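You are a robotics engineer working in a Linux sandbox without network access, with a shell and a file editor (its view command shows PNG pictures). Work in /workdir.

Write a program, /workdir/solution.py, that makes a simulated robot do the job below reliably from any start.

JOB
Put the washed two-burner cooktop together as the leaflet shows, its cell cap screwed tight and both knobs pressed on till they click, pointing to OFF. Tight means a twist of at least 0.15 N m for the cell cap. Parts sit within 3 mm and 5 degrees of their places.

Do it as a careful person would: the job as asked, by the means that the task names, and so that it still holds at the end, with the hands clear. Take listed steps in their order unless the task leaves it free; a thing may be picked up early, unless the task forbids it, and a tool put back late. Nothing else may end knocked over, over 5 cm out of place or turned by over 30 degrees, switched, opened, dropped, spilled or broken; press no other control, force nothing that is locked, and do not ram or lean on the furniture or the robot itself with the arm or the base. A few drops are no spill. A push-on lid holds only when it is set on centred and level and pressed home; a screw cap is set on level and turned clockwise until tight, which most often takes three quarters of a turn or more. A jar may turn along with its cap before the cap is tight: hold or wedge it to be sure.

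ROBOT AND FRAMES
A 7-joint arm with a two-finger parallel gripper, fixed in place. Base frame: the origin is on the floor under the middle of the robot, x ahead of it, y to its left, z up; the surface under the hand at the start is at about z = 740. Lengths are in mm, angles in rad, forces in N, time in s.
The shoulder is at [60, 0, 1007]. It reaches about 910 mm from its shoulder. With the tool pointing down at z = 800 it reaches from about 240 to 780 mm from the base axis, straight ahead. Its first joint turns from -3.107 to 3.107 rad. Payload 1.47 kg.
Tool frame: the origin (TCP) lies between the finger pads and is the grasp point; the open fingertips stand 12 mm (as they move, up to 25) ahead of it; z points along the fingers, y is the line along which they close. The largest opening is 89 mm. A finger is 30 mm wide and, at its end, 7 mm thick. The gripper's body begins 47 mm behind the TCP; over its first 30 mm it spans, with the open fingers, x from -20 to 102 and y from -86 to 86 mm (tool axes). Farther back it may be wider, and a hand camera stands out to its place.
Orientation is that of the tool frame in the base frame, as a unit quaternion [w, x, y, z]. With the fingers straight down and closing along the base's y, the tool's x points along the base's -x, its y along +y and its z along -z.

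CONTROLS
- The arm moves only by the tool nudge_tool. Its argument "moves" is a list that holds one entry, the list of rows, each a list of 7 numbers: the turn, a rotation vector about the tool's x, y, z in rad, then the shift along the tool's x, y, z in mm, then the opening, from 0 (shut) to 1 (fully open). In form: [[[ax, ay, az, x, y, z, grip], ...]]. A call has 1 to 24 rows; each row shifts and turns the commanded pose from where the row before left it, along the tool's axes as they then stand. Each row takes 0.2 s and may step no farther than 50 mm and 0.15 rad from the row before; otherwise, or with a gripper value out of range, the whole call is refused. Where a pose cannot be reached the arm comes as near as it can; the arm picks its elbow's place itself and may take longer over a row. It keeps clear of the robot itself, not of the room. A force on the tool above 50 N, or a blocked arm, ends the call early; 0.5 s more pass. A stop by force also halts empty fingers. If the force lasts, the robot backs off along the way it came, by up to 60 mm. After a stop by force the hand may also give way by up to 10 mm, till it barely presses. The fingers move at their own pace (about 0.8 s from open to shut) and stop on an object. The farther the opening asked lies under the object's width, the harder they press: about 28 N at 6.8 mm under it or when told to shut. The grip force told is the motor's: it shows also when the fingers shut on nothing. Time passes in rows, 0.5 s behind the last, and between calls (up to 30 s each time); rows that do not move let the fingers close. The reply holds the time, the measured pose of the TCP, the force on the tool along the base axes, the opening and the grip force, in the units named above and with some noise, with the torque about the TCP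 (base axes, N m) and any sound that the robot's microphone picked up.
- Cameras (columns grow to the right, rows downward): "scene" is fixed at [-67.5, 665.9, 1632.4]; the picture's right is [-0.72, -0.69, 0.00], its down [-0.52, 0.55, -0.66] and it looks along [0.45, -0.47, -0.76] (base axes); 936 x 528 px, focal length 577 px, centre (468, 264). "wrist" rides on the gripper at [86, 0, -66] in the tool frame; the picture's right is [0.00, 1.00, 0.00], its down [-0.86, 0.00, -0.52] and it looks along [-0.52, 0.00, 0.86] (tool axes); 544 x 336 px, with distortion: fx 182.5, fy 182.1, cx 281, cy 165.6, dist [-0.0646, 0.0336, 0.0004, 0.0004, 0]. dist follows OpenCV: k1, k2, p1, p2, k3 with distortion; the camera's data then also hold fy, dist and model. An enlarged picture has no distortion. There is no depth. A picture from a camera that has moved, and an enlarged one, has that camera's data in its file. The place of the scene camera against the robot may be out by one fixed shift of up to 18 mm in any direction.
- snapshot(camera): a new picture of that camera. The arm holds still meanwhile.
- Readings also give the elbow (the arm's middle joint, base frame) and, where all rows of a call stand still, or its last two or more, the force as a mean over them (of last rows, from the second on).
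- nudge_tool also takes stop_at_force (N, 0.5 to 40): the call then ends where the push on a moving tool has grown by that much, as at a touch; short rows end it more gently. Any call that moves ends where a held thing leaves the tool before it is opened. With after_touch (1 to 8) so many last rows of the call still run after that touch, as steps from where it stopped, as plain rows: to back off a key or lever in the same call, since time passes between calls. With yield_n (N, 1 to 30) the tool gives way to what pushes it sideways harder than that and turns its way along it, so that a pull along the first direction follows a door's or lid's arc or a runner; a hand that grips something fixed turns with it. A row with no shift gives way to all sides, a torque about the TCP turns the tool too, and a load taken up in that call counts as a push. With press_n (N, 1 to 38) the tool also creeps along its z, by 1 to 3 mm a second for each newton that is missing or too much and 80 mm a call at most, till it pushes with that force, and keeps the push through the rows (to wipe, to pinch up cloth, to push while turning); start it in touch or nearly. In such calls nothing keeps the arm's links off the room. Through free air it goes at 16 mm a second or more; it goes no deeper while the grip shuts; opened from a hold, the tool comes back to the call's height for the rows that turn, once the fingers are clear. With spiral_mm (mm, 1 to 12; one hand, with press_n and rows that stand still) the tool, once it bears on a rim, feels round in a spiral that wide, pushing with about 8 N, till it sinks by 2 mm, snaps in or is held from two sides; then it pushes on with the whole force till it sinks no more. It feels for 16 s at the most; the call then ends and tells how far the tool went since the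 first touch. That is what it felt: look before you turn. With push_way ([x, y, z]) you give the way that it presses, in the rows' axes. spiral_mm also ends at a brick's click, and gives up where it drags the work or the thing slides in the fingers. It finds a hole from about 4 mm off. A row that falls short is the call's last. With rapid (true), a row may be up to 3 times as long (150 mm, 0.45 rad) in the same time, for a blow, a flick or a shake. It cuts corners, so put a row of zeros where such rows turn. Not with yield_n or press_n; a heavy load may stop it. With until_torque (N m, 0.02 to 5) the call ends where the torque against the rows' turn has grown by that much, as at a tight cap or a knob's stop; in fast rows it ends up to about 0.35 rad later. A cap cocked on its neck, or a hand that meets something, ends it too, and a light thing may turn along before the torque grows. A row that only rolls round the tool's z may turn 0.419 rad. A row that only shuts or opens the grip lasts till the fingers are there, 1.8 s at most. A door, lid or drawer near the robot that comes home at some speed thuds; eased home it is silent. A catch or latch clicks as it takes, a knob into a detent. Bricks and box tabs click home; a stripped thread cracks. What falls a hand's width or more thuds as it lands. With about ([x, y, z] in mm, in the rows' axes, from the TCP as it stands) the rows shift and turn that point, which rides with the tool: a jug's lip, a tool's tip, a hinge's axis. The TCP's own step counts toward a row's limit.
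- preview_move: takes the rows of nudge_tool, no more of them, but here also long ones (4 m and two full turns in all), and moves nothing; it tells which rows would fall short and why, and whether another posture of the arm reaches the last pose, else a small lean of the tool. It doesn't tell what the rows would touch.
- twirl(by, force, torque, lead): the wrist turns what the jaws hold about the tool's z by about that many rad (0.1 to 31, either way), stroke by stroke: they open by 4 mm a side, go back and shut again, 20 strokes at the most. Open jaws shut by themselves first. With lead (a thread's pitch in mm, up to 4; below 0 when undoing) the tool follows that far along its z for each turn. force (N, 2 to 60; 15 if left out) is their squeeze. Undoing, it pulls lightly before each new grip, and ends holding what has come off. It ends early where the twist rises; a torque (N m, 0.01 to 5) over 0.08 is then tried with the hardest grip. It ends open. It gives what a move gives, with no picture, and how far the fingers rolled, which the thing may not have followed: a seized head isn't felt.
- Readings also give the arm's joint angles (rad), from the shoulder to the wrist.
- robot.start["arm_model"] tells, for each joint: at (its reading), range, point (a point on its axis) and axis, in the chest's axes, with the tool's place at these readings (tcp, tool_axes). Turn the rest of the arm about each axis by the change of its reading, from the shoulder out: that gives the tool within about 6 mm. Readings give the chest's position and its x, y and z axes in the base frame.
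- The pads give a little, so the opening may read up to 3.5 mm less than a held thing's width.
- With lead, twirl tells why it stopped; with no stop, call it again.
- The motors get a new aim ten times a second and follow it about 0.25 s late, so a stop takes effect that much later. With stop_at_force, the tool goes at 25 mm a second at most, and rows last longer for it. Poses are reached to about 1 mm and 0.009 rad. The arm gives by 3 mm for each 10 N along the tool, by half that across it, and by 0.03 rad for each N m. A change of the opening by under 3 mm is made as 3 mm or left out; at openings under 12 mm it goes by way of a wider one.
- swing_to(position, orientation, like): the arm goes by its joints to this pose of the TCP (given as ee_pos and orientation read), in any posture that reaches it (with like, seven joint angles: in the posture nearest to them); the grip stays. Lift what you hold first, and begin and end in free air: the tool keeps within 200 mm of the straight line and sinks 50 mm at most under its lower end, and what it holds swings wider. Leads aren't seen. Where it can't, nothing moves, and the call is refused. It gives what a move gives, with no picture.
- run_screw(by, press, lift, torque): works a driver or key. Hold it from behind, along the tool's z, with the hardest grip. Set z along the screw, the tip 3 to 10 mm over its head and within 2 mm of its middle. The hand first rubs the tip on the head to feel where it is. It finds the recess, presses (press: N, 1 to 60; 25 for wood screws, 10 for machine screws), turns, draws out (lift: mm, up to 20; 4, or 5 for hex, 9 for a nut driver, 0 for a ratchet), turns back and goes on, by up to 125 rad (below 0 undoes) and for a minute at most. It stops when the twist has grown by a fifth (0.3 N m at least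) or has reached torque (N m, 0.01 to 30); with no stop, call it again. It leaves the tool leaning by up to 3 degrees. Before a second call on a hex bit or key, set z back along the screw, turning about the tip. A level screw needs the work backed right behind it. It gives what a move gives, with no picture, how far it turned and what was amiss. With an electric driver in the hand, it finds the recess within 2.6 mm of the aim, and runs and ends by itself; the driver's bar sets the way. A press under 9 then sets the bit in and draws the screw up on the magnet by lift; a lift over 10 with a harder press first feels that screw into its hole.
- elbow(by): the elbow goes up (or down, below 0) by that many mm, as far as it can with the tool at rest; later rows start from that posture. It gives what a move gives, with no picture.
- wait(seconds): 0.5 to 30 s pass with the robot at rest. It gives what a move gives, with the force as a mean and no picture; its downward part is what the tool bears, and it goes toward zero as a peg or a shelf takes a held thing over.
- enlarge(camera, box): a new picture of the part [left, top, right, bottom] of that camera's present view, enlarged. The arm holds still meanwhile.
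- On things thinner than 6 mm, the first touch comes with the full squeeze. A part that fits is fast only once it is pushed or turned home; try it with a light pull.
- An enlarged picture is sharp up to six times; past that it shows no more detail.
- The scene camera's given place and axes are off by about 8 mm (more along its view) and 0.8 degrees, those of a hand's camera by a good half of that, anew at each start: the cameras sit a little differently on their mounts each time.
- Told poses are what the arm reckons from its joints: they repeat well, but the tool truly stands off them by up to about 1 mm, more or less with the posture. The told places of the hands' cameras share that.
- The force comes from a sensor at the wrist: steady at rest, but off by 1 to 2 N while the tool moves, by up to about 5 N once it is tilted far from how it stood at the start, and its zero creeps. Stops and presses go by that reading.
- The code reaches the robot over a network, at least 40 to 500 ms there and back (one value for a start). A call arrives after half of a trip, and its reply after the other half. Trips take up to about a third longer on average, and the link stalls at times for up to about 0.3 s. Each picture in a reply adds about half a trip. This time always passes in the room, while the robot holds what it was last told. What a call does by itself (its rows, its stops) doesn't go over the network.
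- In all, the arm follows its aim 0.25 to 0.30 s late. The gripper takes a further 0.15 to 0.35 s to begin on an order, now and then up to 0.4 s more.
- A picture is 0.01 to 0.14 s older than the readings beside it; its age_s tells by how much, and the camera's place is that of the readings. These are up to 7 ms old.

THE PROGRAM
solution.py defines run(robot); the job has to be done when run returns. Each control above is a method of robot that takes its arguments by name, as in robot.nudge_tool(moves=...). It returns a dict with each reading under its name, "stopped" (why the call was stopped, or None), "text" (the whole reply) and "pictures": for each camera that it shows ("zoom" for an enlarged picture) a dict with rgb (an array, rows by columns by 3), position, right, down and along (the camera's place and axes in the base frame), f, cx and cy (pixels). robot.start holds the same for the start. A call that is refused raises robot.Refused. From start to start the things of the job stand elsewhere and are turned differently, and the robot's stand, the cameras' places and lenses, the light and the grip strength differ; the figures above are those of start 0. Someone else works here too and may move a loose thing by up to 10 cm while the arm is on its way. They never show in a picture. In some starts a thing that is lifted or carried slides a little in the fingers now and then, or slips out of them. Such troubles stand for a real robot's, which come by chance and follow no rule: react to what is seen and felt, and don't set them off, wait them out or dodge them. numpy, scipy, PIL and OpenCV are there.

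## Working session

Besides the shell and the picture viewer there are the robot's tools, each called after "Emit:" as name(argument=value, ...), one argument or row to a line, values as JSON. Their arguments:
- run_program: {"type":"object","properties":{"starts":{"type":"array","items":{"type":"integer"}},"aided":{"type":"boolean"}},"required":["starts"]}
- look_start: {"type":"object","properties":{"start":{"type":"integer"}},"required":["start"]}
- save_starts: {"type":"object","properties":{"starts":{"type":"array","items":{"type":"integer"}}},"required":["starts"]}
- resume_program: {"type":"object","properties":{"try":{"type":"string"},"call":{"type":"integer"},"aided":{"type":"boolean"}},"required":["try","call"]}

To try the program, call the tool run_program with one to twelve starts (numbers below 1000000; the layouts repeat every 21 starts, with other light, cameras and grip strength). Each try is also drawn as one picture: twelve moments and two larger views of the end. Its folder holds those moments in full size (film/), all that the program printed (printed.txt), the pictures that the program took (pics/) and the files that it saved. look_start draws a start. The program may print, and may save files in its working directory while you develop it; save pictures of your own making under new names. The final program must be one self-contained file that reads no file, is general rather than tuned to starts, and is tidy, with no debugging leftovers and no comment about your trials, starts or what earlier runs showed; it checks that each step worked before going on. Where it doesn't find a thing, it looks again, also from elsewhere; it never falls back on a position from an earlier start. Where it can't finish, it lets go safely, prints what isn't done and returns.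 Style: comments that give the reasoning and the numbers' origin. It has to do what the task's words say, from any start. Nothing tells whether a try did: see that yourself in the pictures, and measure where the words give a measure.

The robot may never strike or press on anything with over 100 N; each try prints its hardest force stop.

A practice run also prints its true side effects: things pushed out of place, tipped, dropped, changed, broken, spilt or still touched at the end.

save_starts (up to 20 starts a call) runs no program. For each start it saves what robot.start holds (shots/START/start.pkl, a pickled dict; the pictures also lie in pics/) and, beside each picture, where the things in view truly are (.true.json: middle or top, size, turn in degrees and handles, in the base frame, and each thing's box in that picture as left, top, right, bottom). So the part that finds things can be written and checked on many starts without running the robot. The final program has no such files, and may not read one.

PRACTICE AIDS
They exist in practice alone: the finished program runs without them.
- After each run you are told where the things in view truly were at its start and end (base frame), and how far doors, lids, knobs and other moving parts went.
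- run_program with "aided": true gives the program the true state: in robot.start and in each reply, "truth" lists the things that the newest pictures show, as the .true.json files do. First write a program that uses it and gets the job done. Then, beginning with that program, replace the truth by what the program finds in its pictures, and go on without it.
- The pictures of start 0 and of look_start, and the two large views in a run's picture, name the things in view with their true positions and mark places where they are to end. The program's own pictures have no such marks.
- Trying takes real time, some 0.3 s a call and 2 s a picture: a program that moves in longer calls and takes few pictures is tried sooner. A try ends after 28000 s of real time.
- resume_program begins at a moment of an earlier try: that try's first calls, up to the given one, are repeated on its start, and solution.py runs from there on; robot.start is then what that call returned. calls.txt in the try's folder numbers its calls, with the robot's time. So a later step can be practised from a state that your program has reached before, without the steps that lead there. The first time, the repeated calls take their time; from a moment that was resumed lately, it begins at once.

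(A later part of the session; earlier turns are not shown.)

```bash
cd /workdir; cat src/b_vision.py
```

```text
# ------------------------------------------------------------------ vision

def edge_field(log_image):
    """Edge direction per pixel, as (cos, sin) of its double angle, of length 0 to 1.

    Anything well over the picture's grain counts alike, so that neither the
    light nor a glare spot outweighs the faint edges of a black part.
    """
    gx = cv2.Sobel(log_image, cv2.CV_32F, 1, 0, scale=1 / 8)
    gy = cv2.Sobel(log_image, cv2.CV_32F, 0, 1, scale=1 / 8)
    xx, xy, yy = (gx * gx).sum(2), (gx * gy).sum(2), (gy * gy).sum(2)
    power = xx + yy
    grain = max(np.sqrt(np.median(power[power > 0])), 0.003)
    return np.dstack([xx - yy, 2 * xy]) / (power + (2 * grain) ** 2)[..., None], grain


def sample(image, uv):
    flat = uv.reshape(len(uv), -1, 2).astype(np.float32)
    values = cv2.remap(image, flat[..., 0], flat[..., 1], cv2.INTER_LINEAR, borderMode=cv2.BORDER_REPLICATE)
    return values.reshape(uv.shape[:-1] + image.shape[2:])


def agreement(field, uv, normals):
    """Per pixel, -1 to 1: is there an edge in the picture that has this normal?"""
    double = np.c_[normals[:, 0] ** 2 - normals[:, 1] ** 2, 2 * normals[:, 0] * normals[:, 1]]
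    return (sample(field, uv) * double).sum(-1)


def excess(colour, a, b):
    """By what share one channel outweighs another; such ratios hold in any light."""
    colour = np.asarray(colour, np.float32)
    return (colour[..., a] - colour[..., b]) / (colour[..., a] + colour[..., b] + 20)


def told_pose(picture):
    u, _, vt = np.linalg.svd(np.c_[picture["right"], picture["down"], picture["along"]])
    return frame(picture["position"], u @ vt)


class View:
    """An enlarged (so undistorted) picture, and the boxes that stand in its way."""

    def __init__(self, picture, blinds=()):
        self.rgb = picture["rgb"]
        self.size = np.array(self.rgb.shape[1::-1])
        self.focal = picture["f"]
        self.centre = np.array([picture["cx"], picture["cy"]]) - 0.5
        self.told = self.camera = told_pose(picture)
        self.blinds = list(blinds)
        self.log = cv2.GaussianBlur(np.log(self.rgb.astype(np.float32) + 60), (0, 0), 0.9)
        self.field, self.grain = edge_field(self.log)

    def project(self, points):
        local = (points - at(self.camera)) @ self.camera[:3, :3]
        return self.centre + self.focal * local[..., :2] / np.maximum(local[..., 2:], 1.0)

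    def on_level(self, uv, level):
        """Where the sight lines through pixels meet a level plane."""
        rays = np.concatenate([(uv - self.centre) / self.focal, 0 * uv[..., :1] + 1], -1) @ self.camera[:3, :3].T
        return at(self.camera) + rays * (level - self.camera[2, 3]) / np.minimum(rays[..., 2:], -0.2)

    def scale(self, point):
        """Pixels per mm at a point."""
        return self.focal / max((point - at(self.camera)) @ self.camera[:3, 2], 1.0)

    def sees(self, points):
        uv = self.project(points)
        free = ((uv > 2) & (uv < self.size - 3)).all(1)
        for pose, low, high in self.blinds:
            back = np.linalg.inv(pose)
            free &= ~crosses_box(carry(back, points), carry(back, at(self.camera)), low, high)
        return free

    def edges(self, shape, pose, above=-1.0, every=1):
        """The shape's edge points in view, their normals in the picture, and their share of all."""
        points, tangents = shape.edges(carry(np.linalg.inv(pose), at(self.camera)), every)
        high = points[:, 2] > above
        points, tangents = carry(pose, points[high]), tangents[high] @ pose[:3, :3].T
        free = self.sees(points)
        points, tangents = points[free], tangents[free]
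        along = self.project(points + 0.1 * tangents) - self.project(points)
        along /= np.linalg.norm(along, axis=1, keepdims=True) + 1e-9
        return points, along[:, ::-1] * [1, -1], free.sum() / max(len(free), 1)

    def nearest_edges(self, points, normals, reach):
        """Pixels from each point to the picture's edge along its normal, and a weight for each."""
        steps = np.arange(-np.ceil(reach) - 1, np.ceil(reach) + 1.1, 0.5)
        line = self.project(points)[:, None] + normals[:, None] * steps[:, None]
        along = normals[:, None, ::-1] * [1, -1]
        values = sum(sample(self.log, line + k * along) for k in (-1.5, 0, 1.5)) / 3
        slope = np.linalg.norm(values[:, 2:] - values[:, :-2], axis=2)
        before, middle, after = slope[:, :-2], slope[:, 1:-1], slope[:, 2:]
        steps = steps[2:-2]
        merit = (middle >= before) * (middle > after) * middle / (middle + 8 * self.grain)
        merit *= np.exp(-0.5 * (steps / reach) ** 2)
        i, k = np.arange(len(points)), merit.argmax(1)
        a, b, c = before[i, k], middle[i, k], after[i, k]
        offset = steps[k] + np.clip(0.25 * (a - c) / np.minimum(a - 2 * b + c, -1e-9), -0.5, 0.5)
        return offset, (merit.max(1) > 0) * b ** 2 / (b ** 2 + (5 * self.grain) ** 2)

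    def colour(self, points):
        free = self.sees(points)
        return np.median(sample(self.rgb, self.project(points[free])), 0) if free.any() else None

    def paints(self):
        """Per pixel: could it be BLACK, STEEL, YELLOW, BLUE? The green top is none of them."""
        rgb = cv2.GaussianBlur(self.rgb.astype(np.float32), (0, 0), 1.0)
        blue = excess(rgb, 2, 1) > 0.06
        yellow = (excess(rgb, 0, 2) > 0.25) & (excess(rgb, 0, 1) < 0.25)
        plain = ~blue & ~yellow & (np.abs(excess(rgb, 1, 0) + 0.05) < 0.09)
        brightness = rgb.sum(2) / np.percentile(rgb.sum(2), 70)
        return np.dstack([plain & (brightness < 0.7), plain & (brightness > 0.35), yellow, blue]).astype(np.float32)

    def painted(self, shape, pose, shifts=np.zeros((1, 3))):
        """For each shift, the share of a shape's faces in view that show its colours."""
        eye = carry(np.linalg.inv(pose), at(self.camera))
        facing = ((eye - shape.faces) * shape.normals).sum(1) > 0.4 * np.linalg.norm(eye - shape.middle)
        shown = facing & ~shape.hides(shape.faces, eye) & self.sees(carry(pose, shape.faces))
        if not shown.any():
            return np.zeros(len(shifts))
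        paints = sample(self.paints, self.project(carry(pose, shape.faces[shown]) + shifts[:, None]))
        return paints[:, np.arange(shown.sum()), shape.paint[shown]].mean(1)


class Fit:
    """A shape laid over views: how well its edges agree (0 to 1), and over how many mm."""

    def __init__(self, views, shape, pose, above=-1.0):
        self.pose = pose
        self.match, self.evidence, self.seen = np.mean([self.judge(view, shape, above) for view in views], 0)

    def judge(self, view, shape, above):
        points, normals, seen = view.edges(shape, self.pose, above)
        if len(points) < 12:
            return 0.0, 0.0, seen
        slack = np.hypot(0.6, 0.25 * view.scale(at(self.pose)))  # pixels: blur, and the model's error
        offset, weight = view.nearest_edges(points, normals, 1.5 * slack)
        found = agreement(view.field, view.project(points) + normals * offset[:, None], normals)
        match = (np.maximum(found, 0) * (weight > 0) * np.exp(-0.5 * (offset / slack) ** 2)).mean()
        # A wrong shape of a like size still gets about a third of its outline to agree.
        return match, (match - 0.35) * len(points) * shape.spacing, seen


def search(view, shape, poses, shifts, blur, above=-1.0, most=1, by_paint=False):
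    """The best few of the poses under the best of the shifts; edges may be off by blur mm."""
    field = cv2.GaussianBlur(view.field, (0, 0), max(0.5, blur * view.scale(at(poses[0]))))
    peaks = []
    for pose in poses:
        points, normals, _ = view.edges(shape, pose, above, every=1 + len(shape.upper) // 250)
        if len(points) >= 12:
            # Few edges agree by chance more easily than many, hence the root.
            scores = agreement(field, view.project(points + shifts[:, None]), normals).sum(1) / np.sqrt(len(points))
            if by_paint:
                scores *= view.painted(shape, pose, shifts) ** 2
            for _ in range(1 + most // len(poses)):
                best = scores.argmax()
                peaks.append((scores[best], shifted(pose, shifts[best])))
                scores[np.linalg.norm(shifts - shifts[best], axis=1) < 3 * blur] = -np.inf
    return [pose for _, pose in sorted(peaks, key=lambda peak: -peak[0])[:most]] or poses[:1]


def refine(views, shape, pose, slides, spins=(), above=-1.0, reach=1.5):
    """Gauss-Newton fit of the shape's edges, which are at first sought within reach mm.
    It is free to slide along and spin about the given axes."""
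    slides, spins = np.reshape(slides, (-1, 3)), np.reshape(spins, (-1, 3)) / shape.radius
    for near in [reach, 0.7 * reach, 1.0, 0.6, 0.35, 0.25, 0.25]:
        middle, terms = carry(pose, shape.middle), []
        for view in views:
            points, normals, _ = view.edges(shape, pose, above)
            if len(points) >= 12:
                pixels = max(near * view.scale(middle), 1.5)
                offset, weight = view.nearest_edges(points, normals, pixels)
                ways, uv = [*slides, *(np.cross(axis, points - middle) for axis in spins)], view.project(points)
                slopes = [((view.project(points + 0.1 * way) - uv) * normals).sum(1) * 10 for way in ways]
                terms.append(np.column_stack([offset, weight, 0 * offset + 0.4 * pixels, *slopes]))
        if not terms:
            break
        terms = np.vstack(terms)
        (offset, weight, spread), slopes = terms[:, :3].T, terms[:, 3:]
        step = np.zeros(slopes.shape[1])
        for _ in range(4):
            weighted = slopes.T * weight / (1 + ((offset - slopes @ step) / spread) ** 2)
            step = np.linalg.solve(weighted @ slopes + 0.3 * np.eye(len(step)), weighted @ offset)
        pose = shifted(spun(pose, step[len(slides):] @ spins, middle), step[:len(slides)] @ slides)
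    return Fit(views, shape, pose, above)


def best_of(fits):
    return max(fits, key=lambda fit: fit.match)


def pointer_contrast(view, pose):
    """How many times brighter a knob's fin is where the white pointer should be than at its other end."""
    stripe = np.array([(x, 0, 25.5) for x in range(4, 15, 2)])
    ahead, behind = (view.colour(carry(pose, stripe * [sign, 1, 1])) for sign in (1, -1))
    return 1.0 if ahead is None or behind is None else (ahead.sum() + 30) / (behind.sum() + 30)


def fit_resting(view, kind, pose, reach, any_yaw=False, give=2.0, above=-1.0):
    """Fits a thing that rests within reach mm of a pose, tilted just so, within give mm of its height."""
    shape = SHAPES[kind]
    step = max(0.7, reach / 12, 0.8 / view.scale(at(pose)))
    spins = [Z] if shape.period or tilt_of(pose) > 0.1 else []

    def turned(span, count):
        yaws = np.linspace(-span, span, count) if spins else [0]
        return [spun(pose, Z * yaw, carry(pose, shape.middle)) for yaw in yaws]

    if spins and any_yaw:
        span = min(shape.period, np.pi) / 2
        blur = max(step, shape.radius * span / 24)
        pose = search(view, shape, turned(span, 25), grid(reach, blur), 0.7 * blur, above)[0]
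        reach = 2 * blur
    # Circles within circles agree in part at several places, so a few of those are followed up.
    starts = search(view, shape, turned(3 * step / shape.radius, 5), grid(reach, step), 0.7 * step, above,
                    most=4 if give else 1)
    fits = []
    for start in starts + [pose] * bool(give):
        if kind == "knob" and tilt_of(pose) < 0.5 and pointer_contrast(view, start) < 1:
            start = start @ upright((0, 0, 0), np.pi)  # its outline is the same both ways round
        fits.append(refine([view], shape, start, (X, Y), spins, above, 2 * step))
        if give:
            fits.append(refine([view], shape, fits[-1].pose, (X, Y, Z), spins, above, 2 * step))
    return best_of(fit for fit in fits if abs(fit.pose[2, 3] - pose[2, 3]) <= give + 0.01)


def attitudes(kind):
    """Orientations that cover every way up, about 0.25 rad apart; the large rings cannot stand on edge."""
    shape = SHAPES[kind]
    large = shape.radius > 50
    step = 0.17 if large else 0.25
    rolls = np.arange(0, min(shape.period, np.pi) - 0.01, np.pi / (16 if large else 8)) if shape.period else [0]
    return [turn(heading(side) * tilt) @ turn(Z * roll)
            for tilt in (np.arange(0, 1.3, step) if large else np.linspace(0, np.pi, 13))
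            for side in np.linspace(0, 2 * np.pi, 1 + int(2 * np.pi * np.sin(tilt) / step), endpoint=False)
            for roll in rolls]


def fit_tumbled(views, kind, point, reach):
    """Fits a thing that lies any way up, its middle within reach mm of the first view's sight
    line through a point. A second view tells how far along that line, and tilts from their mirror images."""
    shape, first = SHAPES[kind], views[0]
    step = shape.radius / 20 + 1.5

    def free_fit(seen_in, start, spins=(X, Y, Z)):
        fit = refine(seen_in, shape, start, (X, Y, Z), spins, reach=1.3 * step)
        # Seen edge-on, a disc agrees with any straight line; its colour does not.
        paint = np.mean([view.painted(shape, fit.pose) for view in seen_in])
        fit.evidence *= paint ** 2 if fit.evidence > 0 else 1
        fit.match *= min(1.0, paint / 0.6)
        return fit

    poses = [frame(point - axes @ shape.middle, axes) for axes in attitudes(kind)]
    shifts = grid(reach, step, first.camera[:3, :2].T)
    fits = [free_fit([first], start) for band in np.array_split(poses, 5)  # the best few of each range of tilts
            for start in search(first, shape, list(band), shifts, 0.7 * step, most=6, by_paint=True)]
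    standing = fit_resting(first, kind, frame(point - shape.middle), reach, any_yaw=True, give=0)
    fits.append(free_fit([first], standing.pose))
    if kind == "knob":  # its attitudes leave open at which end the pointer is
        fits += [free_fit([first], fit.pose @ upright((0, 0, 0), np.pi)) for fit in fits]
    if len(views) > 1:
        starts, fits = [fit.pose for fit in sorted(fits, key=lambda fit: -fit.evidence)[:12]], []
        for start in starts:
            ray = carry(start, shape.middle) - at(first.camera)
            shifts = grid(60, 1.5, [ray / np.linalg.norm(ray)])
            fits.append(free_fit(views, search(views[1], shape, [start], shifts, 1.5, by_paint=True)[0]))
    fit = max(fits, key=lambda fit: fit.evidence)
    if tilt_of(fit.pose) < 0.3:  # a slight tilt counts only if it fits clearly better than none
        level = fit_resting(first, kind, upright(at(fit.pose), yaw_of(fit.pose)), 3, any_yaw=True, give=0)
        level = free_fit(views, level.pose, [Z] if shape.period else [])
        if level.match > fit.match - 0.05:
            return level
    return fit


# The circles (radius, height) by which each thing is first picked out from above.
CIRCLES = {
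    "cell": [(13, 47)], "cap": [(21, 20)], "knob": [(19, 6)],
    "drip ring": [(80, 16)], "pot stand": [(87, 14), (82, 14)],
    "large cup": [(28, 32)], "small cup": [(22, 32)],
    "large ring": [(29.5, 16.5), (16.5, 16.5)], "small ring": [(23.5, 16.5), (10.5, 16.5)],
    "large cover": [(29, 13)], "small cover": [(23, 13)],
    "large socket": [(15.4, 16.4)], "small socket": [(11.4, 16.4)], "holder": [(17.2, 8)],
}


def right_colours(view, kind, pose):
    """Tells like outlines apart by the colour of their tops."""
    def on_circle(radius, height):
        return view.colour(carry(pose, np.array([radius * heading(a) + height * Z for a in np.arange(24) * np.pi / 12])))

    shape = SHAPES[kind]
    family = kind if kind in ("drip ring", "pot stand") else kind.split()[-1]
    radius, height = {"cell": (8, 48), "ring": (shape.radius - 7, 17), "cup": (shape.radius - 1.5, 32),
                      "drip ring": (45, 2), "pot stand": (84.5, 14)}.get(family, (shape.radius / 2, shape.height))
    top = on_circle(radius, height)
    if top is None:
        return False
    if family in ("cell", "ring"):
        return excess(top, 0, 2) > 0.2
    if excess(top, 0, 2) > 0.3 or excess(top, 1, 0) > 0.06:
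        return False
    if family == "cup":  # a dark jet in the middle of a bright bowl
        jet = on_circle(3, 25)
        return jet is None or top.sum() > 1.3 * jet.sum()
    return True


def on_table(view, kind, pose):
    """The green top shows round the thing; so it doesn't round what is printed on the leaflet."""
    around = carry(pose, np.array([(SHAPES[kind].radius + 9) * heading(a) for a in np.arange(24) * np.pi / 12]))
    around = around[view.sees(around)]
    return len(around) > 0 and (excess(sample(view.rgb, view.project(around)), 1, 0) > 0.03).mean() > 0.3


def spot(view, kinds, level, most=3, least=0.4):
    """Things of these kinds that stand on a level surface anywhere in a view, as (kind, Fit)."""
    eye = at(view.camera)
    ground = view.on_level(np.array([[0.0, 0], [1, 0], [0, 1], [1, 1]]) * view.size, level)[:, :2]
    low, high = np.maximum(ground.min(0), eye[:2] - 600), np.minimum(ground.max(0), eye[:2] + 600)
    pitch = max(0.7, (high - low).max() / 700)
    xs, ys = np.meshgrid(np.arange(low[0], high[0], pitch), np.arange(low[1], high[1], pitch))
    uv = view.project(np.dstack([xs, ys, 0 * xs + level]))
    field = edge_field(sample(view.log, uv))[0] * ((uv > 2) & (uv < view.size - 3)).all(2)[..., None]
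    found = []
    for kind in kinds:
        # Drawn on the surface, a raised circle is still one, scaled about the point under the camera.
        grow = (eye[2] - level) / (eye[2] - level - CIRCLES[kind][0][1])
        radii = [radius * grow / pitch for radius, _ in CIRCLES[kind]]
        half = int(max(radii)) + 4
        u, v = np.meshgrid(np.arange(-half, half + 1.0), np.arange(-half, half + 1.0))
        ring = sum(np.exp(-0.5 * (np.hypot(u, v) - radius) ** 2) for radius in radii)
        ring /= ring.sum() * (u * u + v * v + 1e-9)
        score = cv2.filter2D(field[..., 0], -1, ring * (u * u - v * v), borderType=cv2.BORDER_CONSTANT)
        score += cv2.filter2D(field[..., 1], -1, ring * 2 * u * v, borderType=cv2.BORDER_CONSTANT)
        for _ in range(most):
            row, col = np.unravel_index(score.argmax(), score.shape)
            if score[row, col] < 0.25:
                break
            cv2.circle(score, (int(col), int(row)), int(15 / pitch), 0, -1)
            middle = eye[:2] + (np.array([xs[row, col], ys[row, col]]) - eye[:2]) / grow
            pose = frame([*middle, level])
            if right_colours(view, kind, pose) and (kind in FIXTURES or on_table(view, kind, pose)):
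                fit = fit_resting(view, kind, pose, 3.0, any_yaw=True, give=0)
                if fit.match > least and fit.seen > 0.5 and (kind != "knob" or pointer_contrast(view, fit.pose) > 1.3):
                    found.append((kind, fit))
    return found
```

```bash
cd /workdir; cat src/c_arm.py src/d_room.py
```

```text
# --------------------------------------------------------------------- arm

def fingertip(width):
    """How far the tips stand ahead of the TCP: 12 mm when open, up to 25 on their 55 mm links."""
    return np.sqrt(55.0 ** 2 - (35.5 - (MAX_OPENING - width) / 2) ** 2) - 30.0


def finger_boxes(width):
    """Pads and their links in the tool frame, as (low, high) corners."""
    boxes = []
    for low, high in (((-15, 0, -25), (15, 13, fingertip(width))), ((-19, -2, -75), (19, 42, -20))):
        for side in (1, -1):
            corners = (np.array([low, high]) + Y * width / 2) * [1, side, 1]
            boxes.append((corners.min(0), corners.max(0)))
    return boxes


@functools.lru_cache
def hand_points(width):
    """Points on the outside of the fingers, the body, the camera and the flange (tool frame)."""
    fingers = [(x, side * (width / 2 + y), z) for side in (1, -1) for x in np.linspace(-15, 15, 5)
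               for y, z in ((0, fingertip(width)), (7, fingertip(width)), (13, -5), (28, -25), (42, -45))]
    body = [(x, y, -45) for x in (-22, 0, 22) for y in np.linspace(-86, 86, 11)]
    camera = [(x, y, z) for x, z in ((42, -45), (62, -45), (82, -45), (102, -45), (115, -75)) for y in (-25, -8, 8, 25)]
    flange = [55 * heading(a) - z * Z for a in np.arange(8) * np.pi / 4 for z in (110, 160, 210)]
    return np.array(fingers + body + camera + flange, float)


def wrist_centre(pose):
    """By the arm model, the wrist lies 247 mm behind the TCP and 76 mm off the tool's axis."""
    z = pose[:3, 2]
    flange = at(pose) - 247 * z
    outward = heading(bearing(flange))
    offset = outward - (outward @ z) * z
    return flange - 76 * offset / np.linalg.norm(offset)


def swept(poses, points):
    """The points (tool frame) and the underside of the wrist at each of the poses."""
    underside = 55 * np.array([-Z] + [0.8 * heading(a) - 0.6 * Z for a in np.arange(6) * np.pi / 3])
    return np.array([np.vstack([carry(pose, points), wrist_centre(pose) + underside]) for pose in poses])


def lean_of(tool):
    return np.pi - tilt_of(tool)


def backed(tool, by=70.0):
    return tool @ frame(-by * Z)


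def polar(pose):
    """A tool pose as the arm sees it: bearing, radius, height, lean (2) and the last joint's roll."""
    side = bearing(at(pose))
    axes = turn(-Z * side) @ pose[:3, :3]
    hinge = np.cross(-Z, axes[:, 2])
    lean = hinge * np.arccos(np.clip(-axes[2, 2], -1, 1)) / max(np.linalg.norm(hinge), 1e-9)
    x = turn(-lean) @ axes[:, 0]
    radius = np.linalg.norm((at(pose) - SHOULDER)[:2])
    return np.array([side, radius, pose[2, 3], lean[0], lean[1], np.arctan2(x[1], x[0])])


def from_polar(side, radius, height, lean_x, lean_y, roll):
    position = SHOULDER * [1, 1, 0] + radius * heading(side) + height * Z
    return frame(position, turn(Z * side) @ turn([lean_x, lean_y, 0]) @ pointing_down(roll))


def within_reach(pose):
    """The wrist gets at most 649 mm from the shoulder; the last joint turns by 3.05 rad either way."""
    return 125 < np.linalg.norm(wrist_centre(pose) - SHOULDER) < 641 and abs(polar(pose)[5]) < 2.9


def pulled_in(pose):
    """The pose, brought toward the middle of the arm's reach as far as it has to be."""
    side, radius = polar(pose)[:2]
    for step in range(0, 200, 5):
        nearer = shifted(pose, heading(side) * step * np.sign(450 - radius))
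        if within_reach(nearer):
            return nearer
    return pose


class Arm:
    """Moves the tool to poses of the base frame and takes calibrated pictures."""

    def __init__(self, robot):
        self.robot = robot
        self.opening = 1.0
        self.lens = robot.start["pictures"]["wrist"]
        self.aim = None
        self.clicks = 0
        self.note(robot.start)
        self.mount = np.linalg.inv(self.pose) @ told_pose(self.lens)
        self.camera_shift = np.zeros(3)  # of the told camera places against the told tool places
        self.camera_error = np.eye(4)    # of the camera on its mount

    def note(self, reply, aim=None):
        """Takes in a reply. Rows go on from the last aim, unless the arm was kept from it.
        Each stop leaves that aim uncertain by a millimetre, so it is drawn a little toward the readings."""
        w, x, y, z = reply["orientation"]
        self.pose = frame(reply["ee_pos"], Rotation.from_quat([x, y, z, w]).as_matrix())
        self.width = reply["gripper_width"]
        self.force = np.array(reply["force"])
        self.reply = reply
        self.clicks += any(line.startswith("heard") and ("snap" in line or "click" in line)
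                           for line in reply["text"].splitlines())
        self.aim = self.pose
        if aim is not None and not reply["stopped"] and np.linalg.norm(at(aim) - at(self.pose)) < 3.5:
            miss = np.linalg.inv(aim) @ self.pose
            self.aim = aim @ frame(0.25 * at(miss), turn(0.25 * turn_of(miss[:3, :3])))
        return reply

    def rows(self, poses):
        steps = [np.linalg.inv(a) @ b for a, b in zip([self.aim] + poses, poses)]
        return [[*map(float, turn_of(s[:3, :3])), *map(float, at(s)), self.opening] for s in steps]

    def follow(self, poses, **options):
        """Runs through the poses; False if the arm was stopped or left behind on the way."""
        while poses:
            part, poses = poses[:24], poses[24:]
            if self.note(self.robot.nudge_tool(moves=[self.rows(part)], **options), part[-1])["stopped"]:
                return False
            if np.linalg.norm(at(part[-1]) - at(self.pose)) > 25:
                return False
            if poses and self.aim is self.pose:
                poses = self.path(self.aim, poses[0], 25) + poses[1:]
        return True

    @staticmethod
    def path(start, goal, pace, swing=0.14):
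        """Poses on an arc round the arm's axis, which keeps clear of its column and
        never winds the last joint through its gap. It starts and ends gently."""
        a, b = polar(start), polar(goal)
        change = np.abs(b - a)
        length = np.linalg.norm([change[0] * max(a[1], b[1]), change[1], change[2]])
        poses = [from_polar(*(a + share * (b - a))) for share in np.linspace(0, 1, 9)]
        angle = 8 * max(np.linalg.norm(turn_of(p[:3, :3].T @ q[:3, :3])) for p, q in zip(poses, poses[1:]))
        n = int(np.ceil(max(length / pace, angle / swing, 1)))
        speeds = np.r_[0.3, 0.7, np.ones(n - 2), 0.7, 0.3] if n > 2 else np.ones(n)
        poses = []
        for share in np.cumsum(speeds) / speeds.sum():
            pose = from_polar(*(a + share * (b - a)))
            if length < 100:
                pose[:3, 3] = at(start) + share * (at(goal) - at(start))
            poses.append(pose)
        return poses

    def move(self, goal, pace=40.0, **options):
        return self.follow(self.path(self.aim, goal, pace), **options)

    def settle(self, goal, within):
        """The joints stop up to 1.5 mm off their aim; this takes out what the readings show of it."""
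        for _ in range(3):
            miss = at(goal) - at(self.pose)
            if np.linalg.norm(miss * [1, 1, 0.5]) < within:
                break
            self.follow([frame(at(self.aim) + 0.8 * miss, goal[:3, :3])] * 2)

    def route(self, goal, height):
        """Three legs: up to a height, across, and down to the goal."""
        first, last = (pulled_in(shifted(pose, Z * (height - pose[2, 3]))) if pose[2, 3] < height - 1 else pose
                       for pose in (self.aim, goal))
        stops = [self.aim, first, last, goal]
        return [pose for a, b in zip(stops, stops[1:]) if a is not b for pose in self.path(a, b, 40)]

    def can_follow(self, way, ends):
        keep = np.unique(np.linspace(0, len(way) - 1, 20).round().astype(int))
        try:
            reply = self.robot.preview_move(moves=[self.rows([way[i] for i in keep] + ends)])
        except self.robot.Refused:
            return False
        return "would fall short" not in reply["text"]

    def grip(self, width):
        self.opening = float(np.clip(width / MAX_OPENING, 0, 1))
        self.follow([self.aim])

    def rest(self, seconds=0.5):
        return self.note(self.robot.wait(seconds=seconds), self.aim)

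    def unwind(self, pose):
        """Swings to a pose in free air with the elbow straight up, the posture that reaches most."""
        x, y, z, w = Rotation.from_matrix(pose[:3, :3]).as_quat()
        like = [float(bearing(at(pose))), -0.2, 0.0, 2.1, 0.0, 1.3, float(-polar(pose)[5])]
        try:
            self.note(self.robot.swing_to(position=at(pose).tolist(), orientation=[w, x, y, z], like=like), pose)
        except self.robot.Refused:
            self.move(pose)

    def set_mount(self, views):
        """Splits the told camera places into a mount on the tool and a fixed shift."""
        system = np.vstack([np.c_[view.reading[:3, :3], np.eye(3)] for view in views])
        places = np.concatenate([at(view.told) - at(view.reading) for view in views])
        place, self.camera_shift = np.split(np.linalg.lstsq(system, places, rcond=None)[0], 2)
        axes = Rotation.from_matrix([view.reading[:3, :3].T @ view.told[:3, :3] for view in views]).mean()
        self.mount = frame(place, axes.as_matrix())

    def calibrated(self, told):
        return shifted(told, -self.camera_shift) @ self.camera_error

    def look(self, points):
        """An enlarged picture that takes in the points, or None if they are out of view."""
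        local = carry(np.linalg.inv(self.pose @ self.mount @ self.camera_error), np.array(points))
        flat = local[:, :2] / np.maximum(local[:, 2:], 0.3 * np.linalg.norm(local, axis=1, keepdims=True))
        square = np.minimum((flat ** 2).sum(1, keepdims=True), 2.5)
        k1, k2 = self.lens["dist"][:2]
        uv = flat * (1 + k1 * square + k2 * square ** 2) * self.lens["f"] + [self.lens["cx"], self.lens["cy"]]
        size = np.array(self.lens["rgb"].shape[1::-1])
        low, high = np.clip(uv.min(0), 0, size), np.clip(uv.max(0), 0, size)
        if (high - low).min() < 4:
            return None
        half = size / 2 * max(((high - low) / size).max(), 1 / 6)  # no more detail past six times
        middle = np.clip((low + high) / 2, half, size - half)
        box = [int(round(v)) for v in (*(middle - half), *(middle + half))]
        picture = self.robot.enlarge(camera="wrist", box=box)["pictures"]["zoom"]
        view = View(picture, [(self.pose, low, high) for low, high in finger_boxes(self.width)])
        view.camera = self.calibrated(view.told)
        view.reading = self.pose
        view.tool = shifted(view.told, -self.camera_shift) @ np.linalg.inv(self.mount)
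        return view

    def look_at(self, pose, radius, height):
        rim = [radius * heading(a) + z * Z for a in np.arange(8) * np.pi / 4 for z in (0, height)]
        return self.look(carry(pose, np.array(rim)))


# ------------------------------------------------------- what stands where

DECK_Z = TABLE_Z + 75.0
# Fixtures in the cooktop's own axes (x to the back, where OFF is), as measured in pictures.
FIXTURES = {"large socket": (15, 150, 0), "small socket": (15, -150, 0), "holder": (95, 0, 0),
            "left spindle": (-108, 40, 0), "right spindle": (-108, -40, 0)}
BODY = (np.array([-145.0, -275, -75]), np.array([145.0, 275, 0]))
# Its gas inlet, and the leaflet that leans back behind it, in two steps.
SURROUNDINGS = [(np.array([40.0, -305, -60]), np.array([130.0, -275, -15])),
                (np.array([205.0, -250, -75]), np.array([450.0, 250, 40])),
                (np.array([260.0, -250, -75]), np.array([450.0, 250, 195]))]
PART_COUNTS = {"cell": 1, "cap": 1, "drip ring": 2, "large cup": 1, "small cup": 1, "large ring": 1,
               "small ring": 1, "large cover": 1, "small cover": 1, "pot stand": 2, "knob": 2}


class Thing:
    """A part or fixture and where it was last seen."""

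    def __init__(self, kind, pose, fitted=False):
        self.kind, self.shape, self.pose, self.fitted = kind, SHAPES[kind], pose, fitted
        self.large = self.shape.radius > 50  # an open ring, within which other things can stand

    def middle(self):
        return carry(self.pose, self.shape.middle)

    def overlaps(self, other):
        small, large = sorted((self.shape.radius, other.shape.radius))
        distance = apart(self.pose, other.pose)
        within = (self.large or other.large) and distance + small < 80
        return distance < small + large - 6 and not within

    def patches(self):
        """Clusters of points whose outlines, seen from above, cover it."""
        if self.large:
            return carry(self.pose, self.shape.upper[:, :3])[:, None] + 2.5 * np.array([X, Y, -X, -Y])
        return [carry(self.pose, self.shape.skin)]


class Room:
    """The cooktop, its fixtures and the parts: all that the hand has to keep clear of."""

    def __init__(self):
        self.cooktop = None
        self.fixtures = {}
        self.parts = []
        self.first_places = []  # where the parts stood at first; all between them is table

    def set_cooktop(self, places):
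        """Lays the cooktop's axes through the seen places of its sockets and holder."""
        own = np.array([FIXTURES[name] for name in places], float)
        seen = np.array(list(places.values()))
        a, b = ((p - p.mean(0))[:, :2] @ [1, 1j] for p in (own, seen))
        axes = turn(Z * np.angle((b * a.conj()).sum()))
        self.cooktop = frame(seen.mean(0) - axes @ own.mean(0), axes)
        self.fixtures = {name: Thing(name if name in SHAPES else "spindle", self.cooktop @ frame(place), True)
                         for name, place in FIXTURES.items()}
        return np.abs(carry(self.cooktop, own) - seen)[:, :2].max()

    def things(self):
        return [*self.fixtures.values(), *self.parts]

    def of_kind(self, kind):
        return [part for part in self.parts if part.kind == kind]

    def take_in(self, hits):
        """Takes in what the first look round showed; where readings of a place differ, the best-backed wins."""
        readings = []
        for kind, fit in sorted(hits, key=lambda hit: -hit[1].evidence):
            thing = Thing(kind, fit.pose)
            if not any(thing.overlaps(other) for other in readings):
                readings.append(thing)
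                if len(self.of_kind(kind)) < PART_COUNTS[kind]:
                    self.parts.append(thing)
        self.first_places = [at(part.pose).copy() for part in self.parts]

    def table(self):
        return self.cooktop[2, 3] + BODY[0][2]

    def over_deck(self, points):
        return (np.abs(carry(np.linalg.inv(self.cooktop), points)[..., :2]) < BODY[1][:2]).all(-1)

    def over_table(self, point):
        outline = cv2.convexHull(np.float32([*self.first_places, at(self.cooktop)])[:, :2].copy())
        return cv2.pointPolygonTest(outline, (float(point[0]), float(point[1])), True) > -20

    def blinds(self):
        return [(self.cooktop, BODY[0] + 1, BODY[1] - 1)] if self.cooktop is not None else []

    def strays(self, view, kind):
        """The places in a view where a part of this kind may lie, likeliest first: there its
        colour has edges that run all ways and belong to no known thing."""
        shape, step = SHAPES[kind], 4
        uv = np.dstack(np.meshgrid(*(np.arange(0.0, n, step) + 1.5 for n in view.size)))
        deck = view.on_level(uv, self.cooktop[2, 3] + 5)
        ground = np.where(self.over_deck(deck)[..., None], deck, view.on_level(uv, self.table() + 5))
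        points = ground.reshape(-1, 3)
        back = np.linalg.inv(self.cooktop)
        in_view = view.sees(points) & ~crosses_box(carry(back, points), carry(back, at(view.camera)), *SURROUNDINGS[2])
        # Only the deck and the green top count, with what lies within their outline.
        top = cv2.erode(np.uint8(self.over_deck(deck) | (excess(sample(view.rgb, uv), 1, 0) > 0.03)), np.ones((3, 3)))
        if top.any():
            cv2.fillConvexPoly(top, cv2.convexHull(cv2.findNonZero(top)), 1)
        free = cv2.erode(top * np.float32(in_view.reshape(top.shape)), np.ones((3, 3)))
        free = cv2.resize(free, tuple(map(int, view.size)), interpolation=cv2.INTER_NEAREST)
        for thing in self.things():
            for pixel in view.project(view.edges(thing.shape, thing.pose)[0]):
                cv2.circle(free, tuple(map(int, pixel)), int(4 * view.scale(at(thing.pose))) + 1, 0, -1)
        free *= cv2.dilate(view.paints[..., np.unique(shape.paint)].max(2), np.ones((5, 5)))
        field = view.field * (free * (np.linalg.norm(view.field, axis=2) > 0.6))[..., None]
        size = max(shape.radius, shape.height / 2) * view.scale(np.median(points, 0))
        disc = cv2.getStructuringElement(cv2.MORPH_ELLIPSE, (2 * int(1.1 * size) + 1,) * 2).astype(np.float32)
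        total, one_way = (cv2.filter2D(image, -1, disc, borderType=cv2.BORDER_CONSTANT)
                          for image in (np.linalg.norm(field, axis=2), field))
        score = cv2.GaussianBlur(total - np.linalg.norm(one_way, axis=2), (0, 0), size / 3) / size
        peaks = np.argwhere((score > 1.5) & (score == cv2.dilate(score, np.ones((int(size) | 1,) * 2))))
        return [view.on_level(np.array([col, row], float), ground[row // step, col // step, 2] + shape.height / 2)
                for row, col in sorted(peaks, key=lambda peak: -score[tuple(peak)])[:4]]


class Relief:
    """A height map of the room, and copies of it in which everything is grown sideways by a margin."""
    CELL, CORNER, SIZE = 2.0, np.array([-200, -1000]), np.array([650, 1000])

    def __init__(self, room, but=None):
        patches = [patch for thing in room.things() if thing is not but for patch in thing.patches()]
        patches += [carry(room.cooktop, np.array(list(itertools.product(*zip(*box))))) for box in [BODY, *SURROUNDINGS]]
        self.maps = {0: np.full(self.SIZE[::-1], room.table(), np.float32)}
        for patch in sorted(patches, key=lambda patch: patch[:, 2].max()):
            cv2.fillConvexPoly(self.maps[0], cv2.convexHull(self.cells(patch)), float(patch[:, 2].max()))

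    def cells(self, points):
        return np.clip(np.round((points[..., :2] - self.CORNER) / self.CELL), 0, self.SIZE - 1).astype(np.int32)

    def under(self, points, margin=0):
        """The height of the tallest thing within a margin round each point."""
        if margin not in self.maps:
            disc = cv2.getStructuringElement(cv2.MORPH_ELLIPSE, (2 * round(margin / self.CELL) + 1,) * 2)
            self.maps[margin] = cv2.dilate(self.maps[0], disc)
        cells = self.cells(points)
        return self.maps[margin][cells[..., 1], cells[..., 0]]

    def lifts(self, points, gap):
        """How far each set of points has to rise to pass everything by a gap above and 14 mm aside."""
        return (self.under(points, 14) + gap - points[..., 2]).max(-1)

    def crowding(self, points):
        """A cost that is 0 with 12 mm of room on all sides, and endless where a point runs into something."""
        depths = [(self.under(points, margin) - points[..., 2]).max() for margin in (0, 2, 6, 8, 12)]
        return np.inf if depths[0] > 4 else np.dot([30, 12, 2, 1.5, 1.5], np.greater(depths, -0.5))
```

```bash
cd /workdir; cat src/e_eyes.py
```

```text
# --------------------------------------------------- finding and measuring

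LOOK_DOWN = 0.54  # the lean at which the hand camera looks straight down
# Bearing and radius of the table patches that are searched, each about 380 x 600 mm.
STATIONS = [(0, 270), (0.7, 330), (1.15, 520), (1.2, 760), (0.85, 700), (0.5, 720),
            (-0.5, 720), (-0.85, 700), (-1.2, 760), (-1.15, 520), (-0.7, 330)]
# Fixture, roll, lean and distance of the tool, and what else is in view from there.
CALIBRATION_VIEWS = [
    ("large socket", 0, 0, 200, ["small socket"]), ("large socket", 0, 0, 60, []),
    ("large socket", 1.3, 0.5, 80, []), ("large socket", 2.7, 0, 60, []),
    ("holder", 1.5, 0, 130, ["small socket"]), ("holder", 0, 0, 55, []),
    ("small socket", -2.7, 0, 60, []), ("small socket", -1.3, 0.5, 80, []), ("small socket", 0, 0, 60, [])]
GOOD_MATCH = 0.42  # in close pictures the right shape scores 0.5 to 0.9, a wrong one about 0.3


class Scout:
    """Moves the hand about the room and finds out where things are."""

    def __init__(self, robot):
        self.robot = robot
        self.arm = Arm(robot)
        self.room = Room()

    def report(self, *things):  # DEV
        pass  # DEV

    def travel(self, goal):
        """Takes the empty hand to a pose, on the lowest level that clears everything on the way."""
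        arm = self.arm
        level = Arm.path(arm.aim, goal, 12.0)
        points = swept(level, hand_points(arm.opening * MAX_OPENING))
        lifts = Relief(self.room).lifts(points, 12)
        if apart(arm.aim, goal) > 40:  # a part may have been moved unseen, so it also clears the tallest of them
            lifts = np.maximum(lifts, self.room.table() + SHAPES["pot stand"].height + 8 - points[..., 2].min(1))
        if not arm.follow(arm.route(goal, max(pose[2, 3] + lift for pose, lift in zip(level, lifts)))):
            raise Trouble(f"the arm did not get to where it was sent ({arm.reply['stopped'] or 'out of reach'})")

    def look_from(self, point, roll, distance):
        """Points the open hand at a place from above, with the camera rolled round from the outer side."""
        axes = pointing_down(bearing(point) + roll, 0.15)
        pose = pulled_in(frame(point - distance * axes[:, 2], axes))
        lift = Relief(self.room).lifts(swept([pose], hand_points(MAX_OPENING)), 12)[0]
        self.arm.opening = 1.0
        self.travel(pulled_in(shifted(pose, max(lift, 0.0) * Z)))
        self.arm.rest()

    def straighten(self):
        """Lifts the hand clear and gives the arm its plain posture again."""
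        arm = self.arm
        side, radius, height = polar(arm.aim)[:3]
        arm.move(pulled_in(shifted(arm.aim, max(0.0, 1020 - height) * Z)))
        arm.unwind(from_polar(side, np.clip(radius, 300, 420), 1060, 0, 0, 0))

    def look_at(self, pose, radius, height):
        view = self.arm.look_at(pose, radius, height)
        if view is None:
            raise Trouble("the place is out of the camera's view")
        view.blinds += self.room.blinds()
        return view

    def find_cooktop(self):
        """Looks for the triangle that the two sockets and the cell holder make."""
        arm = self.arm
        arm.unwind(frame([430, 0, 1100], pointing_down(0, LOOK_DOWN)))
        names = ["large socket", "small socket", "holder"]
        seen = {name: [] for name in names}
        for x, y, half in [(540, 0, 290), (540, 130, 190), (540, -130, 190), (460, 0, 290), (620, 0, 290)]:
            arm.move(frame([x - 110, y, 1100 if half > 200 else 1030], pointing_down(0, LOOK_DOWN)))
            view = arm.look(np.array([(x + a * 0.6 * half, y + b * half, DECK_Z) for a in (-1, 1) for b in (-1, 1)]))
            for name, fit in spot(view, names, DECK_Z, most=4, least=0.3):
                seen[name].append(at(fit.pose))
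            trios = [dict(zip(names, trio)) for trio in itertools.product(*seen.values())]
            # The uncalibrated camera sees the layout up to 3 % too large or small.
            if trios and self.room.set_cooktop(min(trios, key=self.room.set_cooktop)) < 10:
                return
        raise Trouble("the cooktop was not found")

    def calibrate(self):
        """Finds how the camera truly sits on the hand: only with the right pose do views of the
        fixtures from all sides agree. That also fixes the cooktop's place."""
        arm, room = self.arm, self.room
        sightings = []
        for name, roll, lean, distance, also in CALIBRATION_VIEWS:
            target = at(room.fixtures[name].pose) + 10 * Z
            axes = pointing_down(bearing(target) + roll, lean)
            arm.move(frame(target - distance * axes[:, 2], axes))
            arm.rest()
            sightings += [(seen, arm.look_at(room.fixtures[seen].pose, 36, 18)) for seen in [name] + also]
        sightings = [(name, view) for name, view in sightings if view is not None]
        arm.set_mount([view for _, view in sightings])

        def unpack(values):
            return frame(values[:3], turn(values[3:6] / 100)), room.cooktop @ upright(values[6:9], values[9] / 100)

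        def errors(values, points):
            error, cooktop = unpack(values)
            terms = [values[:6] / [8, 8, 8, 1, 1, 1], [(cooktop[2, 3] - DECK_Z) / 0.7]]
            for name, view, point in points:
                camera = shifted(view.told, -arm.camera_shift) @ error
                miss = carry(np.linalg.inv(camera) @ cooktop, FIXTURES[name] + 12 * Z) - point
                ray = point / np.linalg.norm(point)
                # Across the line of sight a fit is good to 0.25 mm, along it to 1 % of the distance.
                terms += [(miss - ray * (miss @ ray)) / 0.25, [miss @ ray / (0.01 * np.linalg.norm(point))]]
            return np.concatenate(terms)

        for reach in (12, 4, 2):
            points = []
            for name, view in sightings:
                view.camera = arm.calibrated(view.told)
                fit = fit_resting(view, name, room.fixtures[name].pose, reach, give=2 * reach)
                if fit.match > 0.3:
                    points.append((name, view, carry(np.linalg.inv(view.camera), at(fit.pose) + 12 * Z)))
            best = least_squares(errors, np.zeros(10), args=(points,), loss="soft_l1")
            arm.camera_error, cooktop = unpack(best.x)
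            room.set_cooktop({name: carry(cooktop, np.array(place)) for name, place in FIXTURES.items()})
        self.report("calibration", best.x[:6], at(room.cooktop), 100 * yaw_of(room.cooktop), len(points), np.median(np.abs(best.fun)), np.abs(best.fun).max(), arm.camera_shift, at(arm.mount))
        if len(points) < 7 or np.median(np.abs(best.fun)) > 1.5:
            raise Trouble("the views of the cooktop do not agree")

    def scan(self, point, roll=0.0, size=1.0):
        """Looks down on a patch of the table, 380 x 600 mm times size; None if the arm can't."""
        side, radius = polar(frame(point))[:2]
        # The fingers hide the view on their side, so the patch lies mostly on the camera's.
        radius = max(radius - 100 * size * np.cos(roll), 260)
        pose = frame(SHOULDER * [1, 1, 0] + radius * heading(side) + (TABLE_Z + 460 * size - 110) * Z,
                     pointing_down(side + roll, LOOK_DOWN))
        self.arm.opening = 1.0
        try:
            self.travel(pulled_in(pose))
        except Trouble:
            self.straighten()
            return None
        patch = upright([*point[:2], TABLE_Z], side)
        view = self.arm.look(carry(patch, size * np.array([(190 * a, 300 * b, 0) for a in (-1, 1) for b in (-1, 1)])))
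        if view is not None:
            view.blinds += self.room.blinds()
            self.report("scan", "-", point, roll, size, self.arm.reply["elbow"], view)
        return view

    def stations(self):
        return [SHOULDER + radius * heading(side) for side, radius in STATIONS]

    def survey(self):
        views = [view for view in map(self.scan, self.stations()) if view]
        self.room.take_in([hit for view in views for hit in spot(view, PART_COUNTS, self.room.table())])
        self.report("survey", [(p.kind, at(p.pose)[:2].round(1)) for p in self.room.parts])

    def locate(self, kind, point):
        """The part that lies near a point, any way up, from close pictures of two sides; or None."""
        shape, views = SHAPES[kind], []
        reach = 18 + 0.4 * shape.radius
        for roll in (1.6, -1.6, 0, 2.4, -2.4):
            try:
                self.look_from(point, roll, 100 + 1.2 * shape.radius)
                view = self.look_at(frame(point - shape.middle), shape.radius + reach, shape.height)
            except Trouble:
                self.straighten()
                continue
            if view.sees(point - shape.middle + shape.skin).mean() > 0.7:
                views.append(view)
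            if len(views) == 2:
                break
        else:
            return None
        fit = fit_tumbled(views, kind, point, reach)
        self.report("locate", kind, carry(fit.pose, shape.middle), tilt_of(fit.pose), fit.match, fit.evidence, point, views[0], fit)
        self.report("locate2", kind, views[1], fit)
        part = Thing(kind, fit.pose)
        known = any(apart(part.pose, other.pose) < 8 for other in self.room.of_kind(kind))
        sunk = carry(part.pose, shape.skin)[:, 2].min() < self.room.table() - 4
        return part if fit.match > GOOD_MATCH and not known and not sunk else None

    def guesses(self, view, kind):
        """Places in a view that are worth a close look: first where such a part seems to stand, then to lie."""
        room, shape = self.room, SHAPES[kind]
        for _, fit in spot(view, [kind], room.table()):
            yield carry(fit.pose, shape.middle)
        for place in room.strays(view, kind):
            fit = fit_tumbled([view], kind, place, 0.6 * shape.radius + 6)
            # One picture tells the direction well and the distance badly, so take that from the ground.
            middle = carry(fit.pose, shape.middle)
            level = room.cooktop[2, 3] if room.over_deck(middle) else room.table()
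            self.report("guess", kind, place, middle, tilt_of(fit.pose), fit.match, fit.evidence)
            if fit.match > 0.38:
                yield view.on_level(view.project(middle), np.clip(middle[2], level + 8, level + 75))

    def look_for(self, kind, scans, view=None):
        """Scans till a part of this kind turns up that isn't known yet; False if none does."""
        large = SHAPES[kind].radius > 50
        ruled_out = [part.middle() for part in self.room.parts
                     if part.kind == kind or (part.large == large and not part.fitted)]
        for view in filter(None, itertools.chain([view], (self.scan(*scan) for scan in scans))):
            for point in self.guesses(view, kind):
                if all(np.linalg.norm((point - other)[:2]) > 12 for other in ruled_out):
                    part = self.locate(kind, point)
                    if part:
                        self.room.parts.append(part)
                        return True
                    ruled_out.append(point)
        return False

    def take_stock(self, lost):
        """Looks again for a part that has fallen or been moved, and for any that it knocked on its way."""
        room = self.room
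        room.parts.remove(lost)
        view = self.scan(lost.middle(), 0, 1.0 if lost.large else 0.75)
        missing = [lost]
        for part in room.parts:
            if view and not part.fitted and view.sees(carry(part.pose, part.shape.skin)).mean() > 0.9:
                fit = fit_resting(view, part.kind, part.pose, 4.0)
                self.report("stock", part.kind, at(fit.pose) - at(part.pose), fit.match)
                if fit.match < GOOD_MATCH:
                    missing.append(part)
        room.parts = [part for part in room.parts if part not in missing]
        for part in missing:
            self.look_for(part.kind, [(part.middle(), roll, size) for roll, size in
                                      ((2.4, 0.9), (-1.4, 0.6), (0, 1.0), (1.4, 1.0))], view)

    def find(self, kind):
        """The loose parts of a kind. If none is known, the whole table is searched, from both sides."""
        def loose():
            return [part for part in self.room.of_kind(kind) if not part.fitted]

        points = self.stations() + [at(self.room.fixtures[name].pose) for name in ("small socket", "large socket")]
        if not loose() and not self.look_for(kind, [(point, roll) for roll in (0, 2.4) for point in points]):
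            raise Missing(f"no loose {kind} was found")
        return loose()

    def measure(self, thing, reach):
        """Fits a resting thing in a close picture and takes over its pose. False if its place
        is in view and it isn't there; at the cooktop's foot the camera may see too little to tell."""
        view = self.look_at(thing.pose, thing.shape.radius + reach + 3, thing.shape.height)
        fit = fit_resting(view, thing.kind, thing.pose, reach)
        self.report("measure", thing.kind, at(fit.pose), yaw_of(fit.pose), at(fit.pose) - at(thing.pose), fit.match, view, fit)
        if fit.match > GOOD_MATCH and fit.seen > 0.25:
            thing.pose = fit.pose
            return True
        return view.edges(thing.shape, thing.pose)[2] < 0.35
```

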